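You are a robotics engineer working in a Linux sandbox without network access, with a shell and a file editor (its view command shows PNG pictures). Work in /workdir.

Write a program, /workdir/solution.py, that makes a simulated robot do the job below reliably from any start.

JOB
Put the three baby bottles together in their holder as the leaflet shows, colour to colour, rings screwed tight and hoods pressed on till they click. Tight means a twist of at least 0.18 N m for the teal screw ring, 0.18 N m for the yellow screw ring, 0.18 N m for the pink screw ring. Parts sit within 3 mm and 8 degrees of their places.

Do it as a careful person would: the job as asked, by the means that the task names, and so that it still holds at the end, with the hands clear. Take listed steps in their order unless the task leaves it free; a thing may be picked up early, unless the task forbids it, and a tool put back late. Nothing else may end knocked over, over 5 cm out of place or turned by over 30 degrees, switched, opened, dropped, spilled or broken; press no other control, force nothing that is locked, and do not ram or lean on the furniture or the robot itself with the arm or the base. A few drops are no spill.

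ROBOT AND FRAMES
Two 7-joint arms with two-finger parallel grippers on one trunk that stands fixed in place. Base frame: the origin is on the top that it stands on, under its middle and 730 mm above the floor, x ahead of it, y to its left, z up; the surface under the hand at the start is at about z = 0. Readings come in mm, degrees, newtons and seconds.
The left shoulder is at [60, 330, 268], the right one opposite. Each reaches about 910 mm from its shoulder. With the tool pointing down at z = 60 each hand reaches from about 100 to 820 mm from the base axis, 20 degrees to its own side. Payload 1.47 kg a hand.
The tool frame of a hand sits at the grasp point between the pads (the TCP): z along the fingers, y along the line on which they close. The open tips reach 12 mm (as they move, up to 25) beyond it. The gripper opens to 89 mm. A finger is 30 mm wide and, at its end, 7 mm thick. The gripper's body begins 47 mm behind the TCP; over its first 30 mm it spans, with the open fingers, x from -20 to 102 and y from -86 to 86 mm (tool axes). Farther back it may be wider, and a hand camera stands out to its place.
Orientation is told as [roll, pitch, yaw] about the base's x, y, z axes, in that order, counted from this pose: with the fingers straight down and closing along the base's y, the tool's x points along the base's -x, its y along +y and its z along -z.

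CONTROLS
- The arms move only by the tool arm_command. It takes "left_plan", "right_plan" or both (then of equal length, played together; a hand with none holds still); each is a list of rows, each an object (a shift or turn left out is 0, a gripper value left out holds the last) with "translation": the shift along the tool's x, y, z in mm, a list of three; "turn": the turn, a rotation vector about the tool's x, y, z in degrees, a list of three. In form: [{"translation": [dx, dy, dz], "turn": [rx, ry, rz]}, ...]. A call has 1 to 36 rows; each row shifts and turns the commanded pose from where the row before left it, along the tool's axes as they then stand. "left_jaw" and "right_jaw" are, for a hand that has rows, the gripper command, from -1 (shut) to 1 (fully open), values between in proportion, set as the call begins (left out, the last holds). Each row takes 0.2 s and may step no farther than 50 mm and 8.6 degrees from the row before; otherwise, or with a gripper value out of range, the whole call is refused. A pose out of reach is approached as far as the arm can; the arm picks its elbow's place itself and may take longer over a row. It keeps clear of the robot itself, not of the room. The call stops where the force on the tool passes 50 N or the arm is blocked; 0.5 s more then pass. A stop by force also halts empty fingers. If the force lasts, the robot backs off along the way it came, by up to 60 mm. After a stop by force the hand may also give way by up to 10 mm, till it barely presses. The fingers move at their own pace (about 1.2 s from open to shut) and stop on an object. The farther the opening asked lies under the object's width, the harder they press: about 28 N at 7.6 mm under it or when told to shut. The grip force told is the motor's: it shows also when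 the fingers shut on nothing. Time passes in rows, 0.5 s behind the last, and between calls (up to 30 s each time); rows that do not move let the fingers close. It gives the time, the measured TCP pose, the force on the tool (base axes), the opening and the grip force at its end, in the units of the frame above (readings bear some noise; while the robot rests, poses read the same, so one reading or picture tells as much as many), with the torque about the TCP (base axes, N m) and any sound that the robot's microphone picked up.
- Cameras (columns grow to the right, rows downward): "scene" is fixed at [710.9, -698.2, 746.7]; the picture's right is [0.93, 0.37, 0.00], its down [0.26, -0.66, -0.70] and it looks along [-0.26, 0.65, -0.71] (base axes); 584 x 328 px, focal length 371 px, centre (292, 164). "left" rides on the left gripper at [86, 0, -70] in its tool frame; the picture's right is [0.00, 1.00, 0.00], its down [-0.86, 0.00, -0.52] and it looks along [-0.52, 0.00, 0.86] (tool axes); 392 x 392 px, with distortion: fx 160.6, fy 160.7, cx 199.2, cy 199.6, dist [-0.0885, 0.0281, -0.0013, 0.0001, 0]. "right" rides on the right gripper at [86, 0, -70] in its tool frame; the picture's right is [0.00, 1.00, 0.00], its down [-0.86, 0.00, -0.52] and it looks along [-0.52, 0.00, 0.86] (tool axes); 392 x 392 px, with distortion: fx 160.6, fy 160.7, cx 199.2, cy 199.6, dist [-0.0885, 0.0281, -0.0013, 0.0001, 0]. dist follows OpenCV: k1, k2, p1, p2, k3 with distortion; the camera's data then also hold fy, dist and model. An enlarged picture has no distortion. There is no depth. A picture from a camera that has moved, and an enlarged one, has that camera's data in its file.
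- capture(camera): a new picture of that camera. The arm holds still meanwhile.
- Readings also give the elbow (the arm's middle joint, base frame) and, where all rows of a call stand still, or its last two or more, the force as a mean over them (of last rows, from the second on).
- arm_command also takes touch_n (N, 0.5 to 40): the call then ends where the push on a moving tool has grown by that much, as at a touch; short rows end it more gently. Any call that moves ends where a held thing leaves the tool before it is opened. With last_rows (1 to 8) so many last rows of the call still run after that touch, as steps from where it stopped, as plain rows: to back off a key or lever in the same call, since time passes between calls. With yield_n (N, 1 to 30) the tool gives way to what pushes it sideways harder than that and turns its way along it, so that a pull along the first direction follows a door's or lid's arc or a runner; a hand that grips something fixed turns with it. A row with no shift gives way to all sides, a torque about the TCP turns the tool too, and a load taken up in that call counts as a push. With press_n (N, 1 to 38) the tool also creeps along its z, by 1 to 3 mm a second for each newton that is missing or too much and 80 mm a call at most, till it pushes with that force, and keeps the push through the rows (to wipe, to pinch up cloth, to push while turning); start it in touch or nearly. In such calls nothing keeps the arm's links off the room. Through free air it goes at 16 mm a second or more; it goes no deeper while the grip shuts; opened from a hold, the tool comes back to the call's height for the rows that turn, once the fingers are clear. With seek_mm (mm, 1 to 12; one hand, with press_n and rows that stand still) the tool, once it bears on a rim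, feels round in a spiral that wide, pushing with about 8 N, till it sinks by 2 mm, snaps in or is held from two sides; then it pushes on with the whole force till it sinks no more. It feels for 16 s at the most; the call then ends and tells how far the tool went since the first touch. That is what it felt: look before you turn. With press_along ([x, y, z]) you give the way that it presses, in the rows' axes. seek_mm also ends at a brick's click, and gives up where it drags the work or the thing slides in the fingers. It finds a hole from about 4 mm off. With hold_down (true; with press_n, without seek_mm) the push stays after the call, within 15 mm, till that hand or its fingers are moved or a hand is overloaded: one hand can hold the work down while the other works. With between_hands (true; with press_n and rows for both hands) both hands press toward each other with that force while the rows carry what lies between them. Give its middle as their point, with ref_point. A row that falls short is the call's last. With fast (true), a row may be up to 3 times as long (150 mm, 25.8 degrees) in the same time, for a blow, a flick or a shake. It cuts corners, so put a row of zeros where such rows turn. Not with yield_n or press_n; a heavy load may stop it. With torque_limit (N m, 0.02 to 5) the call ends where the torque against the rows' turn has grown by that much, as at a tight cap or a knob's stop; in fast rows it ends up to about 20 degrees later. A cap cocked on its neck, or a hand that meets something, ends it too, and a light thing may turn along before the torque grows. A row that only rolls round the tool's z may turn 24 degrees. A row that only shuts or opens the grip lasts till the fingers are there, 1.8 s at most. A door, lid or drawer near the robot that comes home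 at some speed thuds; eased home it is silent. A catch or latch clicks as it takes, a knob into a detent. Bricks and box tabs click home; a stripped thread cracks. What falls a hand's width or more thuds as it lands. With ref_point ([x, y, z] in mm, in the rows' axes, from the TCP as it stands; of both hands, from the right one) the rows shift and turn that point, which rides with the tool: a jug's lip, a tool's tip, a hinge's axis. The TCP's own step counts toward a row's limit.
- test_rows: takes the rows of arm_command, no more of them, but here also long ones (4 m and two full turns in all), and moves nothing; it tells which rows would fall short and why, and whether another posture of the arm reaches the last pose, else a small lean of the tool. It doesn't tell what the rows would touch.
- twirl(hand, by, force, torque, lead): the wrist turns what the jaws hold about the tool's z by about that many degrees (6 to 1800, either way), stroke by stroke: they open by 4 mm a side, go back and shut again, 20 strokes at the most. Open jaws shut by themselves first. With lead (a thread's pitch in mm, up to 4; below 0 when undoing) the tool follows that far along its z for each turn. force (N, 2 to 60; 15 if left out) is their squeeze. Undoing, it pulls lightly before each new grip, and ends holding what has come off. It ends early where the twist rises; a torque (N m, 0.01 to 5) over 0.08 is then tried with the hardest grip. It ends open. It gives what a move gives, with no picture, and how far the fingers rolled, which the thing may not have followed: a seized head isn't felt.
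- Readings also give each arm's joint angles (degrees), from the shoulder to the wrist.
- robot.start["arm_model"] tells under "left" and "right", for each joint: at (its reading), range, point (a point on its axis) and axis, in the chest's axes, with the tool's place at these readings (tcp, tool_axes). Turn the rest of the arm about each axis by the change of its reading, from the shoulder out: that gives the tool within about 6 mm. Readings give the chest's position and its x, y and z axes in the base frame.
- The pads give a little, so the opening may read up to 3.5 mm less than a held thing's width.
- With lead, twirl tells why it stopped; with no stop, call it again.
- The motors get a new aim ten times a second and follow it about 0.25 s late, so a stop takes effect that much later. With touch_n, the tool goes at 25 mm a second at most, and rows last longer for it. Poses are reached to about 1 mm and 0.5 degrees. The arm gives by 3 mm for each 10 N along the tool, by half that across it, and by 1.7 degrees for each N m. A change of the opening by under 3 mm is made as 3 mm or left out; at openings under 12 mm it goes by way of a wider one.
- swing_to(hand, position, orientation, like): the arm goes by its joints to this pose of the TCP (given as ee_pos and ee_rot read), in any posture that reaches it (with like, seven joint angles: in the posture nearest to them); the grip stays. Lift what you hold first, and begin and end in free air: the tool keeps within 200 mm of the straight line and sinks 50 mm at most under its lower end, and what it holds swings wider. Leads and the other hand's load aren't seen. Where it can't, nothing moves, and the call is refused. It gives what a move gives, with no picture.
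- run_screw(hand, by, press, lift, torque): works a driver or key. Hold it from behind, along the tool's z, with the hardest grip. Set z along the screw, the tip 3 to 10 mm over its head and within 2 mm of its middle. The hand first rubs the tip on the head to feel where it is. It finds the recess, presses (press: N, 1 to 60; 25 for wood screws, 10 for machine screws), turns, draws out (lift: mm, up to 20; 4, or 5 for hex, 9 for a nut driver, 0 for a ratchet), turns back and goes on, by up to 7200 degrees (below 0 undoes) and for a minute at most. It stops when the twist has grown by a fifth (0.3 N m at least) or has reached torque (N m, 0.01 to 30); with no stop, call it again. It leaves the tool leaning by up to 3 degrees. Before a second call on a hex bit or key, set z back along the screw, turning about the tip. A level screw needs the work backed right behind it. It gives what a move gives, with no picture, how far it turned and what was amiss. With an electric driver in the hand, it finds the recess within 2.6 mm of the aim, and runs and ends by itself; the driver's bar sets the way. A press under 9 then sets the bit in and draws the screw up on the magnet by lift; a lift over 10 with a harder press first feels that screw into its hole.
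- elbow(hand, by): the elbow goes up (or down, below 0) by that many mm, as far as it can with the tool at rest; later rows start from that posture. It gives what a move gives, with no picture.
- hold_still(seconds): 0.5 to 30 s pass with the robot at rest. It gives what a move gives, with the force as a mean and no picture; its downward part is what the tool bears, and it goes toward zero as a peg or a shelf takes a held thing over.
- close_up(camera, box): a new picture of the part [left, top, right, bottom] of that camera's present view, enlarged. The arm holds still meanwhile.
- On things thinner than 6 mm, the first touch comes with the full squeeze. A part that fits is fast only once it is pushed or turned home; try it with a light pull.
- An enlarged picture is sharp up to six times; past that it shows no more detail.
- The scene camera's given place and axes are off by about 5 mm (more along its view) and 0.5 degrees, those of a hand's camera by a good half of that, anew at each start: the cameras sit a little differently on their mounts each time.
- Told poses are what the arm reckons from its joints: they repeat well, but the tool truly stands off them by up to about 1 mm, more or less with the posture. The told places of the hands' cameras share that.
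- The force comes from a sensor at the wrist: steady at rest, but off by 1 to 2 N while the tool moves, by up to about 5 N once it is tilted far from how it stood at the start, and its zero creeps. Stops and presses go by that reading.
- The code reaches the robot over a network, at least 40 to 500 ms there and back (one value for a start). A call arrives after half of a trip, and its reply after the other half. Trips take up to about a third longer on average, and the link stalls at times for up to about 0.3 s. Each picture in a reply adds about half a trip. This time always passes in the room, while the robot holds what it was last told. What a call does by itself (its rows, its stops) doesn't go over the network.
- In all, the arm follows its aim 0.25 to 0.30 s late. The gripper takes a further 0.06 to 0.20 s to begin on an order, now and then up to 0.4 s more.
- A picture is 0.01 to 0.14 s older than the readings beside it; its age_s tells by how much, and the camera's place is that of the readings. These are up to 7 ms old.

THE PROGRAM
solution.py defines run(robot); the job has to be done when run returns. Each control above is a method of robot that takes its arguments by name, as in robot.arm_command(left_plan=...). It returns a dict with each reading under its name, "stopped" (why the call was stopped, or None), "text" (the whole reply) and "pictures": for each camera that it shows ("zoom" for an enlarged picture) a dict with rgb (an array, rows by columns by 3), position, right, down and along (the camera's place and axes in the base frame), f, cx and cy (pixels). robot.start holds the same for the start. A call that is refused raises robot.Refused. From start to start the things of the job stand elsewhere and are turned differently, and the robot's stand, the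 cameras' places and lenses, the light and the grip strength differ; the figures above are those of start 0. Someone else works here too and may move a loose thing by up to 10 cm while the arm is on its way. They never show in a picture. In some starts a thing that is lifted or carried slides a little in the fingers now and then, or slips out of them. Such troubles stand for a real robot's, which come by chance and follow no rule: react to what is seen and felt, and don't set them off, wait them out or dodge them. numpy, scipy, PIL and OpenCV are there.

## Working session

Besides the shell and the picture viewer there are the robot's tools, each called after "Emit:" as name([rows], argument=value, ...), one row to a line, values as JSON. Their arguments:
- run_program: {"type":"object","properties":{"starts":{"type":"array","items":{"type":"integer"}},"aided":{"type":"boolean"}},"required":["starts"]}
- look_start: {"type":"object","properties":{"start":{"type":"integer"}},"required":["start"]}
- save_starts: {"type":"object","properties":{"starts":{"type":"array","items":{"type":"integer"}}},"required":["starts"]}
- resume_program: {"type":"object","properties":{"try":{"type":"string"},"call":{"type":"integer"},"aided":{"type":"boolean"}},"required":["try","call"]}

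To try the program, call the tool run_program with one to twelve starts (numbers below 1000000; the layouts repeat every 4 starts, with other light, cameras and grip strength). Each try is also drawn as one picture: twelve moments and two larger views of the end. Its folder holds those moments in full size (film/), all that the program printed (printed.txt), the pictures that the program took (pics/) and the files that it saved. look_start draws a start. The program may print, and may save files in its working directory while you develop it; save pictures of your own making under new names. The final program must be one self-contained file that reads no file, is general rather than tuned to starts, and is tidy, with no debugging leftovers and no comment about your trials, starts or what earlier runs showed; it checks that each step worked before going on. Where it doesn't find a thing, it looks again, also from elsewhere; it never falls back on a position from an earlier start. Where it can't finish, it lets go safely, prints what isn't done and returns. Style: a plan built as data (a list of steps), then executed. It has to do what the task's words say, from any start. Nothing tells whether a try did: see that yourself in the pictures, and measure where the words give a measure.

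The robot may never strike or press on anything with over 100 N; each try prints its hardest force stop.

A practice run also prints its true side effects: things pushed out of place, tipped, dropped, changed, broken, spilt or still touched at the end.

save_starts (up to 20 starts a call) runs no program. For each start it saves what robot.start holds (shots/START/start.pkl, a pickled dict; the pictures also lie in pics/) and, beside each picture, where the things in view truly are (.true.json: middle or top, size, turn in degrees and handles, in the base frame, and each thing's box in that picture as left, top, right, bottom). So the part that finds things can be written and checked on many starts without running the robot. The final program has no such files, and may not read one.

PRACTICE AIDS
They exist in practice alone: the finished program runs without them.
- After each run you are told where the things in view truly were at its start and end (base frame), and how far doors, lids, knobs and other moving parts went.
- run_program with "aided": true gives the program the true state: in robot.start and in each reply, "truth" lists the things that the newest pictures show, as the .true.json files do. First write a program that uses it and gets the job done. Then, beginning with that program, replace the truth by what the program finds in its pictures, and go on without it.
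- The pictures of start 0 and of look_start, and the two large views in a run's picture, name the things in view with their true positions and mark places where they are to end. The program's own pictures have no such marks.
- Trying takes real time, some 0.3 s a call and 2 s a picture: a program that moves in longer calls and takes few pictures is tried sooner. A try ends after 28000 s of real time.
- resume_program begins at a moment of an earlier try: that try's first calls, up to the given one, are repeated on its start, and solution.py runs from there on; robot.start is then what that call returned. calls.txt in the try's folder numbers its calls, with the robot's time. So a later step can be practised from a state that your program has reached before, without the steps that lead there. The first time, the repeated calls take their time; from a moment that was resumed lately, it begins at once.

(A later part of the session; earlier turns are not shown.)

View /workdir/runs/045_start101/film.png

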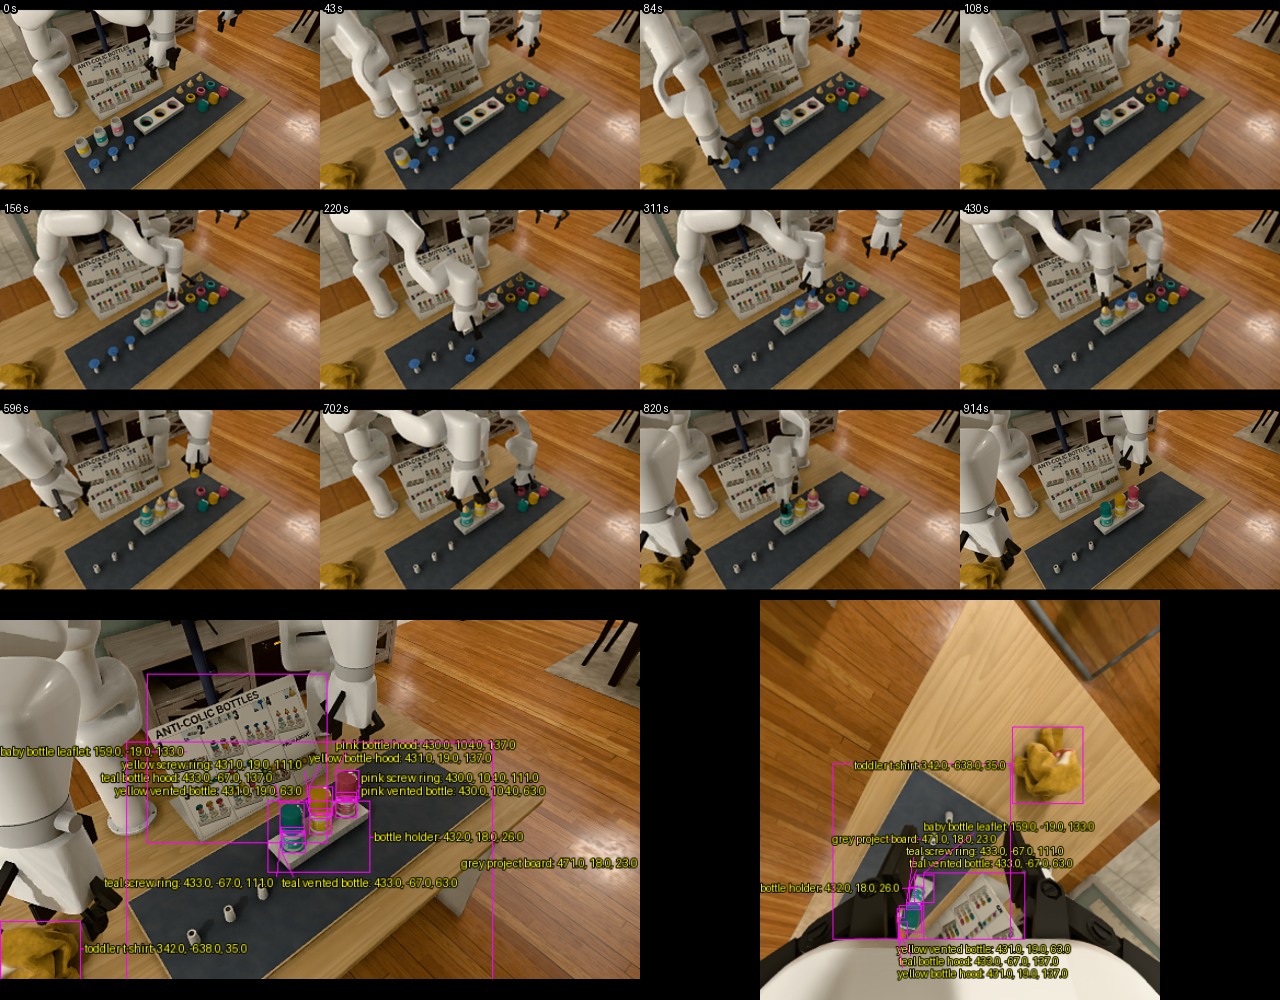

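```bash
cd /workdir; ls; ls src; wc -l src/*.py; grep -h "fit_seated nipple" runs/045_*/log.txt | head -80
```

```text
__pycache__
acc.py
acc2.py
acc3.py
accs.py
bd.sh
bt.sh
build.sh
calib.pkl
col.py
dm.py
e1.py
e10.py
e11.py
e12.py
e13.py
e2.py
e3.py
e4.py
e5.py
e6.py
e7.py
e8.py
e9.py
ed.py
ev.sh
fit1.py
fit2.py
ft.py
fv.py
hm.py
kin.py
kin2.py
lf.py
lg.sh
lib.py
mc.py
mk.sh
mock.py
mocks.sh
montage.py
off.py
ov.py
pics
py.sh
rect.py
rs.sh
runs
scn.py
shots
show.py
solution.py
src
start0
stop.sh
t1.py
t2.py
t3.py
t4.py
t5.py
t6.py
t7.py
t8.py
tr.sh
vis.py
a_base.py
b_arm.py
c_motion.py
d_eyes.py
d_find.py
d_view.py
e_steps.py
x_truth.py
y_lay.py
y_log.py
y_par.py
y_resume.py
y_resume_now.py
y_shoot.py
y_stop.py
z_exp.py
   200 src/a_base.py
   240 src/b_arm.py
   344 src/c_motion.py
   344 src/d_eyes.py
   316 src/d_find.py
   298 src/d_view.py
   582 src/e_steps.py
    94 src/x_truth.py
    53 src/y_lay.py
    91 src/y_log.py
     1 src/y_par.py
    12 src/y_resume.py
    12 src/y_resume_now.py
    15 src/y_shoot.py
     2 src/y_stop.py
    19 src/z_exp.py
  2623 total
   fit_seated nipple teal m 1.97 at [438.6, -126.1, 115.3] tilt 0 az 53 
   fit_seated nipple yellow m 1.70 at [439.5, -39.8, 114.8] tilt 0 az 18 
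   fit_seated nipple pink m 2.14 at [439.2, 44.9, 116.8] tilt 0 az -45 
   fit_seated nipple pink m 2.08 at [438.9, 46.4, 115.9] tilt 0 az -55 
   fit_seated nipple teal m 2.52 at [432.7, -68.9, 116.5] tilt 0 az 94 
   fit_seated nipple teal m 1.77 at [434.4, -69.0, 116.9] tilt 0 az -22 
   fit_seated nipple teal m 2.22 at [434.9, -67.3, 116.7] tilt 0 az -9 
   fit_seated nipple teal m 2.29 at [432.9, -67.8, 116.4] tilt 0 az 48 
   fit_seated nipple yellow m 2.50 at [432.1, 17.8, 115.2] tilt 0 az -54 
   fit_seated nipple pink m 2.31 at [430.1, 104.1, 115.0] tilt 0 az 99 
   fit_seated nipple teal m 2.58 at [465.6, -126.3, 115.1] tilt 0 az 175 
   fit_seated nipple yellow m 2.44 at [407.4, -65.6, 115.4] tilt 0 az 119 
   fit_seated nipple pink m 2.28 at [345.3, -3.7, 115.1] tilt 0 az -179 
   fit_seated nipple teal m 2.24 at [443.5, 44.6, 115.3] tilt 0 az 49 
   fit_seated nipple yellow m 2.05 at [443.8, 129.8, 115.2] tilt 0 az 40 
   fit_seated nipple pink m 2.46 at [444.8, 214.5, 115.8] tilt 0 az 5 
   fit_seated nipple teal m 2.44 at [438.6, -124.4, 114.9] tilt 0 az 92 
   fit_seated nipple yellow m 2.36 at [439.8, -38.6, 115.2] tilt 0 az 102 
   fit_seated nipple pink m 2.15 at [440.5, 46.3, 116.8] tilt 0 az -126 
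   fit_seated nipple pink m 2.48 at [440.4, 47.1, 115.9] tilt 0 az 170 
   fit_seated nipple teal m 2.29 at [432.9, -69.7, 115.1] tilt 0 az 151 
   fit_seated nipple yellow m 2.18 at [432.7, 17.3, 115.1] tilt 0 az -102 
   fit_seated nipple pink m 2.13 at [430.8, 103.5, 115.3] tilt 0 az -114 
   fit_seated nipple teal m 0.52 at [465.3, -127.4, 112.4] tilt 0 az 5 
   fit_seated nipple teal m 2.50 at [464.6, -127.1, 114.9] tilt 0 az 104 
   fit_seated nipple yellow m 2.26 at [405.2, -66.5, 115.2] tilt 0 az 100 
   fit_seated nipple pink m 2.35 at [345.0, -3.9, 115.7] tilt 0 az 111 
   fit_seated nipple teal m 2.29 at [442.9, 42.8, 115.2] tilt 0 az 60 
   fit_seated nipple yellow m 2.14 at [443.2, 129.0, 114.8] tilt 0 az -170 
   fit_seated nipple pink m 2.22 at [443.9, 214.9, 116.3] tilt 0 az -89 
   fit_seated nipple teal m 2.52 at [439.6, -123.8, 115.2] tilt 0 az 17 
   fit_seated nipple yellow m 2.47 at [439.0, -38.5, 115.1] tilt 0 az -38 
   fit_seated nipple pink m 2.28 at [440.5, 48.2, 115.4] tilt 0 az -5 
   fit_seated nipple teal m 2.38 at [432.0, -68.2, 115.1] tilt 0 az 106 
   fit_seated nipple yellow m 2.33 at [431.1, 15.9, 114.9] tilt 0 az 13 
   fit_seated nipple pink m 2.30 at [431.4, 102.3, 115.2] tilt 0 az -178 
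   fit_seated nipple teal m 2.32 at [441.5, 43.8, 115.0] tilt 0 az 91 
   fit_seated nipple yellow m 1.96 at [442.4, 126.9, 114.9] tilt 0 az 64 
   fit_seated nipple pink m 2.47 at [443.4, 214.8, 116.3] tilt 0 az -128 
   fit_seated nipple teal m 2.33 at [432.1, -70.9, 114.7] tilt 0 az 118 
   fit_seated nipple yellow m 2.28 at [431.1, 16.0, 115.0] tilt 0 az 120 
   fit_seated nipple pink m 2.14 at [429.3, 102.3, 115.1] tilt 0 az -118 
```

```bash
cd /workdir; cat src/d_eyes.py
```

```text
# ---------------------------------------------------------------- looking

# How far a camera may be off: shifts along its axes and turns about them.
HAND_CAMERA_SPREAD = (2.0, 2.0, 2.0, 0.25, 0.25, 0.25)
SCENE_CAMERA_SPREAD = (5.0, 5.0, 8.0, 0.5, 0.5, 0.5)
HEADINGS = np.arange(0.0, 360.0, 15.0)


def around(spot, radius):
    return spot + level(HEADINGS) * radius


class Eyes:
    """Takes the pictures, and keeps the bench in line with what they show."""

    def __init__(self, robot, hands, bench):
        self.robot, self.hands, self.bench = robot, hands, bench
        pictures = robot.start["pictures"]
        self.tints = {camera: tint_of(picture["rgb"]) for camera, picture in pictures.items()}
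        self.errors = {camera: np.zeros(6) for camera in pictures}
        self.lenses = {camera: View(picture, 1.0) for camera, picture in pictures.items()}
        for hand in HANDS:
            (position, axes), lens = hands.pose(hand), self.lenses[hand]
            lens.position, lens.axes = (lens.position - position) @ axes, axes.T @ lens.axes
        self.side = 0.0

    # Pictures.

    def view_of(self, camera, picture):
        hands, view = self.hands, View(picture, self.tints[camera]).corrected(self.errors[camera])
        view.balls = np.vstack([MAST_BALLS, *(hands.body(hand, bulk=hand_balls(hands.opening(hand)))[0]
                                              for hand in HANDS if hand != camera)])
        if camera in HANDS:
            (position, axes), fingers = hands.pose(camera), hand_balls(hands.opening(camera))[:JAW_BALLS]
            view.balls = np.vstack([view.balls, np.c_[position + fingers[:, :3] @ axes.T, fingers[:, 3]]])
        view.others = [part for part in self.bench.parts if not part.lost and not part.held]
        view.others += [hands.held(hand) for hand in HANDS if hands.holds[hand]]
        return view

    def enlarged(self, camera, box):
        return self.robot.close_up(camera=camera, box=[float(edge) for edge in box])["pictures"]["zoom"]

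    def whole(self, hand):
        return self.view_of(hand, self.robot.capture(camera=hand)["pictures"][hand])

    def close_up(self, hand, points, margin):
        """An enlarged view that takes in the points and a margin round them."""
        (position, axes), lens = self.hands.pose(hand), self.lenses[hand]
        points = (points - position) @ axes
        pixels, margins = lens.project(points), margin * lens.scale(points)[:, None]
        low, high = np.maximum((pixels - margins).min(0), 0), np.minimum((pixels + margins).max(0), lens.size)
        half = np.clip((high - low).max() / 2, lens.size.min() / 11.5, lens.size.min() / 2)
        middle = np.clip((low + high) / 2, half, lens.size - half)
        return self.view_of(hand, self.enlarged(hand, np.r_[middle - half, middle + half]))

    def overview(self):
        """The scene camera's whole view, pieced together from four enlarged ones."""
        lens = self.lenses["scene"]
        tile = np.round(0.555 * lens.size)
        tiles = [self.enlarged("scene", np.r_[corner, corner + tile]) for corner in lattice([0, 1], [0, 1]) * (lens.size - tile)]
        zoom = tiles[0]["f"] / lens.focal[0]
        (width, height), (cx, cy) = (lens.size * zoom).astype(int), lens.centre * zoom
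        rgb = np.zeros((height, width, 3), np.uint8)
        for picture in tiles:
            scale = tiles[0]["f"] / picture["f"]
            warp = np.array([[scale, 0, cx - scale * picture["cx"]], [0, scale, cy - scale * picture["cy"]]])
            cv2.warpAffine(np.ascontiguousarray(picture["rgb"]), warp, (int(width), int(height)), rgb, borderMode=cv2.BORDER_TRANSPARENT)
        return self.view_of("scene", dict(tiles[0], rgb=rgb, cx=cx, cy=cy))

    def stand_over(self, spot, height):
        """Brings a hand's camera high over a spot, each time from another side; gives that hand."""
        hands, self.side = self.hands, self.side + 135
        height = max(height, self.bench.top_near(spot, spot, 110) + 55)
        choices = [[(np.r_[spot[:2], height] + level(heading) * (0.3 * height - 68), pointing_down(heading))]
                   for heading in HEADINGS]
        ways = [way for hand in HANDS for way in hands.ways(
            hand, choices, hands.bulk(hand), bonus=6 * np.cos(np.radians(HEADINGS - self.side)) - 20 * bool(hands.holds[hand]))]
        return hands.begin(sorted(ways, key=lambda way: -way.merit)).hand

    # Checks from nearby.

    def confirm(self, hand, part, within=12.0):
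        """Measures a resting part; it is a trouble if that is not within this distance of where it was."""
        view = self.close_up(hand, part.bounds, within + 10).without(part)
        match = fit_resting(view, part, within + 6)
        shift = (match.part.foot - part.foot) * [1, 1, 0]
        if match.merit < 1 or part.stage > LOOSE and np.linalg.norm(shift) > 5:
            part.lost = True
            raise Trouble(f"the {part} is not where it was")
        swing = np.linalg.norm(match.part.axis - part.axis)
        if part.stage > LOOSE:
            for each in self.bench.stack(part.colour):
                each.foot = each.foot + shift
        else:
            part.foot, part.axis = match.part.foot, match.part.axis
        if np.linalg.norm(shift) > within or swing > 0.25:
            raise Trouble(f"the {part} has been moved")

    def seat_height(self, hand, part):
        """How high the foot of a part stands on its base; None if it does not sit there squarely."""
        kind, base = KINDS[part.kind], self.bench.base_of(part)
        seated = replace(part, foot=np.r_[base.foot[:2], RING_HOME if part.kind == "ring" else kind.seat], axis=UP)
        match = fit_seated(self.close_up(hand, seated.bounds, 20).without(part), seated)
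        foot, part.lost = match.part.foot, match.merit < 1
        if not part.lost and np.linalg.norm((foot - base.foot)[:2]) < 4 and foot[2] < kind.seat + 2 and slant(match.part.axis) < 6:
            part.foot, part.axis, part.stage = np.r_[foot[:2], foot[2] if part.kind == "ring" else kind.seat], UP, max(part.stage, SET)
            return foot[2]
        if not part.lost:
            part.foot, part.axis = foot, match.part.axis
        return None

    def measure_hold(self, hand):
        """Measures how a part lies in the jaws; tells whether the picture shows it there."""
        (position, axes), part = self.hands.pose(hand), self.hands.held(hand)
        match = fit_held(self.close_up(hand, part.bounds, 14).without(part), part, axes)
        if match.merit > 1:
            self.hands.holds[hand] = Hold(part, (match.part.foot - position) @ axes, match.part.axis @ axes)
        return match.merit > 1

    # The first look round.

    def survey(self):
        """Finds the leaflet, the board and the parts, and learns how the cameras sit."""
        bench, scene = self.bench, self.overview()
        bench.board = find_board(scene)
        bench.leaflet, bench.doubt = self.look_for_leaflet(scene), 15.0
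        sighted = {}
        for part, match in scan(scene.without(*bench.parts), bench.parts, lambda part: [part], bench.board).items():
            part.foot, part.lost, sighted[part] = match.part.foot, False, match.part.middle
        self.search(bench.holes)
        first = self.calibrate(HANDS)
        self.measure_leaflet(first)
        self.calibrate([self.hands.other(first)])
        for side in (1, -1):
            group = [part for part in bench.loose() if side * (part.foot - bench.holder) @ bench.row > 0]
            if group:
                hand = self.stand_over(np.mean([part.foot for part in group], 0), 300)
                self.review(self.close_up(hand, np.vstack([part.bounds for part in group]), 60))
        bench.board = find_board(self.correct(scene, sighted))
        for kind in ("vent", "nipple"):
            alike = [part for part in bench.loose() if part.kind == kind]
            for part, foot in zip(alike, sorted((part.foot for part in alike), key=lambda foot: np.linalg.norm(foot - bench.holder))):
                part.foot = foot
        self.search(bench.parts)
        bench.stands = [part.foot[:2] for part in bench.loose() if part.kind == "vent" and part.upright]

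    def views_from_here(self):
        """Views for which the hands only rise and roll, as nothing is known yet of what stands round them."""
        hands = self.hands
        for hand in HANDS:
            hands.rise(hand, 400)
            sense = hands.arms[hand].roll_sense(hands.posture(hand))
            for _ in range(4):
                position, axes = hands.aim[hand]
                hands.move(hand, [(position, axes @ spin(UP, 60 * sense))], turn=20)
                yield self.whole(hand)

    def look_for_leaflet(self, scene):
        """Roughly where the leaflet stands: where the scene camera sees it plainly, or else where two views agree."""
        place, merit = find_leaflet(scene, self.bench.board)
        if merit > PLAIN_PRINT:
            return place
        found = [place]
        for view in self.views_from_here():
            place, _ = find_leaflet(view, self.bench.board)
            for other in found:
                if np.linalg.norm((place - other)[:2]) < 30 and abs(wrap(place[2] - other[2])) < 5:
                    return np.r_[(place + other)[:2] / 2, place[2]]
            found.append(place)
        raise Trouble("the leaflet is not to be seen")

    def measure_leaflet(self, hand):
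        """Measures the leaflet from the front, since the arms pass close by it."""
        bench, hands = self.bench, self.hands
        (middle, axes), facing = leaflet_frame(bench.leaflet), bench.leaflet[2]
        offs = np.array([0, 15, -15, 30, -30])
        for out, height, lean in ((170, 310, 15), (230, 240, 30), (120, 380, 0)):
            choices = [[(bench.leaflet * [1, 1, 0] + out * level(facing + off) + height * UP, pointing_down(facing + off, lean))]
                       for off in offs]
            with suppress(Trouble):
                hands.begin(hands.ways(hand, choices, hands.bulk(hand), bonus=-0.2 * np.abs(offs)))
                view = self.close_up(hand, middle + border(*LEAFLET_SIZE) @ axes.T, 30)
                place, merit = find_leaflet(view, bench.board, bench.leaflet)
                if merit > GOOD_PRINT:
                    bench.leaflet, bench.doubt = place, 0.0
                    return

    def calibrate(self, candidates):
        """Learns how a hand's camera sits from the holes, seen from three sides; so also where the holder is.

        It takes that one of the candidates whose arm has the most room, and gives it.
        """
        bench, hands, holes = self.bench, self.hands, self.bench.holes
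        before, row = bench.holder, bench.row
        for hole in holes:
            hole.foot = before + row * HOLE_SPACING * round((hole.foot - before) @ row / HOLE_SPACING)
        choices = [[(np.r_[before[:2], 170.0], pointing_down(heading - turn)) for turn in range(0, 181, 45)] for heading in HEADINGS]
        ways = [way for hand in candidates for way in hands.ways(
            hand, choices, hands.bulk(hand), bonus=np.full(len(choices), 0.2 * min(bench.gap_to_leaflet(hands.body(hand))[0], 60)))]
        way = hands.begin(sorted(ways, key=lambda way: -way.merit))
        hand = way.hand
        self.tints[hand] = tint_of(self.robot.capture(camera=hand)["pictures"][hand]["rgb"])
        views = []
        for poses in ([], way.poses[1:3], way.poses[3:]):
            hands.move(hand, poses, turn=23)
            views.append(self.close_up(hand, np.vstack([hole.bounds for hole in holes]), 25).without(*holes))
        self.find_holder(views, [((9, 9, 3), (4, 4, 2)), ((3, 3, 3), (1.5, 1.5, 0.7))])

        def outline(view, hole, values):
            def placing(values):
                return view.corrected(values[:6]), hole.foot + bench.carried(hole, values[6:]), hole.frame
            view_now, foot, _ = placing(values)
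            return outline_of(view_now, replace(hole, foot=foot), placing)

        values, support = align(lambda values: [outline(view, hole, values) for view in views for hole in holes],
                                (*HAND_CAMERA_SPREAD, 5, 5, 3), (8, 4, 2, 1))
        if support < GOOD_EDGES:
            raise Trouble(f"the {hand} camera does not see the holder plainly")
        self.errors[hand] = self.errors[hand] + values[:6]
        bench.move_holder(values[6:])
        if len(candidates) > 1:
            shift = bench.holder - before
            bench.leaflet, bench.doubt = bench.leaflet + shift, 8.0
            for part in bench.loose():
                part.foot = part.foot + shift
        return hand

    def correct(self, scene, sighted):
        """Learns how the scene camera sits, from where it put the parts that the hands have since measured."""
        pairs = np.array([(part.middle, seen) for part, seen in sighted.items() if not part.lost])
        points, pixels = pairs[:, 0], scene.project(pairs[:, 1])

        def misses(error):
            return np.r_[(scene.corrected(error).project(points) - pixels).ravel() / 1.5, error / SCENE_CAMERA_SPREAD]

        error = least_squares(misses, np.zeros(6), loss="soft_l1").x
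        self.errors["scene"] = self.errors["scene"] + error
        return scene.corrected(error)

    # Finding things again.

    def review(self, view):
        """Measures the loose parts that a view takes in; those that it does not bear out are lost."""
        for part in self.bench.loose():
            seen = view.without(part)
            if view.contains(view.project(part.bounds)).all() and rate(seen, part, np.zeros((1, 3)))[1] > 0.7:
                match = fit_resting(seen, part, 22)
                part.lost = match.merit < 1
                if not part.lost:
                    part.foot, part.axis = match.part.foot, match.part.axis
        view.others = [part for part in view.others if not part.lost]

    def find_holder(self, views, stages):
        """Moves the holder, with all that is in it, to where the hues agree best."""
        bench = self.bench
        marks = [part for part in bench.parts if part.stage > LOOSE and part.kind in ("hole", "bottle", "ring", "hood")]

        def merits_of(moves, _):
            return sum(rate(view.without(part), part, bench.carried(part, moves))[0] for view in views for part in marks)

        for stage in stages:
            bench.move_holder(best_place(merits_of, np.zeros(3), [stage])[0])

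    def review_holder(self):
        """Finds the holder again, and sees whether the lost parts sit in their places."""
        bench, missed = self.bench, [part for part in self.bench.parts if part.lost]
        for part in missed:
            part.lost = part.stage == LOOSE
        for radius, stage in ((250, ((15, 15, 5), (8, 8, 8))), (160, ((5, 5, 4), (3, 3, 2)))):
            hand = self.stand_over(bench.holder, 330)
            view = self.close_up(hand, around(bench.holder, radius), 0)
            self.find_holder([view], [stage])
        for colour in COLOURS:
            stack = bench.stack(colour)
            mark = stack[:2][-1]
            match = fit_resting(view.without(mark), mark, 8)
            shift = (match.part.foot - mark.foot) * [1, 1, 0] * (match.merit > 1)
            for part in stack:
                part.foot = part.foot + shift
        for part in missed:
            if part.kind != "hole" and part.stage <= SET and bench.base_of(part).stage > LOOSE:
                if self.seat_height(self.stand_over(bench.base_of(part).foot, 200), part) is None:
                    part.stage = LOOSE

    def wide_views(self, spot):
        """Views from over a spot, from the scene camera, and from over each stretch of the board."""
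        middle, sides = self.bench.board.mean(0), np.diff(self.bench.board[:3], axis=0)
        along = max(sides, key=np.linalg.norm)
        stations = [np.r_[middle + share * along, 30.0] for share in (-0.38, -0.13, 0.13, 0.38)]
        for station in [spot, None, *sorted(stations, key=lambda station: np.linalg.norm(station - spot)), None]:
            if station is None:
                yield self.overview()
                continue
            try:
                hand = self.stand_over(station, 300)
            except Trouble:
                continue
            view = self.close_up(hand, around(station, 210), 0)
            wider = self.whole(hand)
            self.review(view)
            yield view
            yield wider

    def examine(self, part, seen):
        """Goes to look closely at what was taken for a lost part, and finds out which way up it is; gives the merit.

        What is not plain has to be borne out from another side.
        """
        bench, hand = self.bench, self.stand_over(seen.middle, 170)
        view, match = self.close_up(hand, seen.bounds, 40), Match(0.0, part)
        for poses_at, doubt in ((any_way_up, 0.0), (leaning, 0.2)):
            poses = [pose for floor in bench.floors(seen.middle) for pose in poses_at(part, np.r_[seen.middle[:2], floor])]
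            fits = [Match(fit.merit - doubt, fit.part) for fit in fit_fallen(view, poses, 24) if bench.has_room_for(fit.part)]
            match = best([match, *fits])
            if part.kind == "hole" or match.merit > (1.7 if bench.may_lean(seen) else 1.3):
                break
        found = match.merit > 1.2
        if found and match.merit < 1.9:
            match = fit_resting(self.close_up(self.stand_over(seen.middle, 170), match.part.bounds, 25), match.part, 12)
            found = match.merit > 1
        if found:
            part.foot, part.axis, part.lost = match.part.foot, match.part.axis, False
        return match.merit

    def search(self, parts):
        """Looks for those of the parts that are lost."""
        bench = self.bench
        lost = [part for part in parts if part.lost]
        if not lost:
            return
        spot = np.r_[lost[0].middle[:2], 30.0]
        if inside(bench.board, spot) < -150:
            spot[:2] = bench.board.mean(0)
        ruled_out = []
        for view in self.wide_views(spot):
            lost, view.others = [part for part in parts if part.lost], view.others + ruled_out
            found = scan(view, lost, lambda part: any_way_up(part, UP * BOARD_TOP), bench.board) if lost else {}
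            for part, match in found.items():
                with suppress(Trouble):
                    if self.examine(part, match.part) < 0.8 and len(lost) == 1:
                        ruled_out.append(match.part)
            if not any(part.lost for part in parts):
                return
        raise NotFound(" and ".join(f"the {part}" for part in parts if part.lost) + " could not be found")
```

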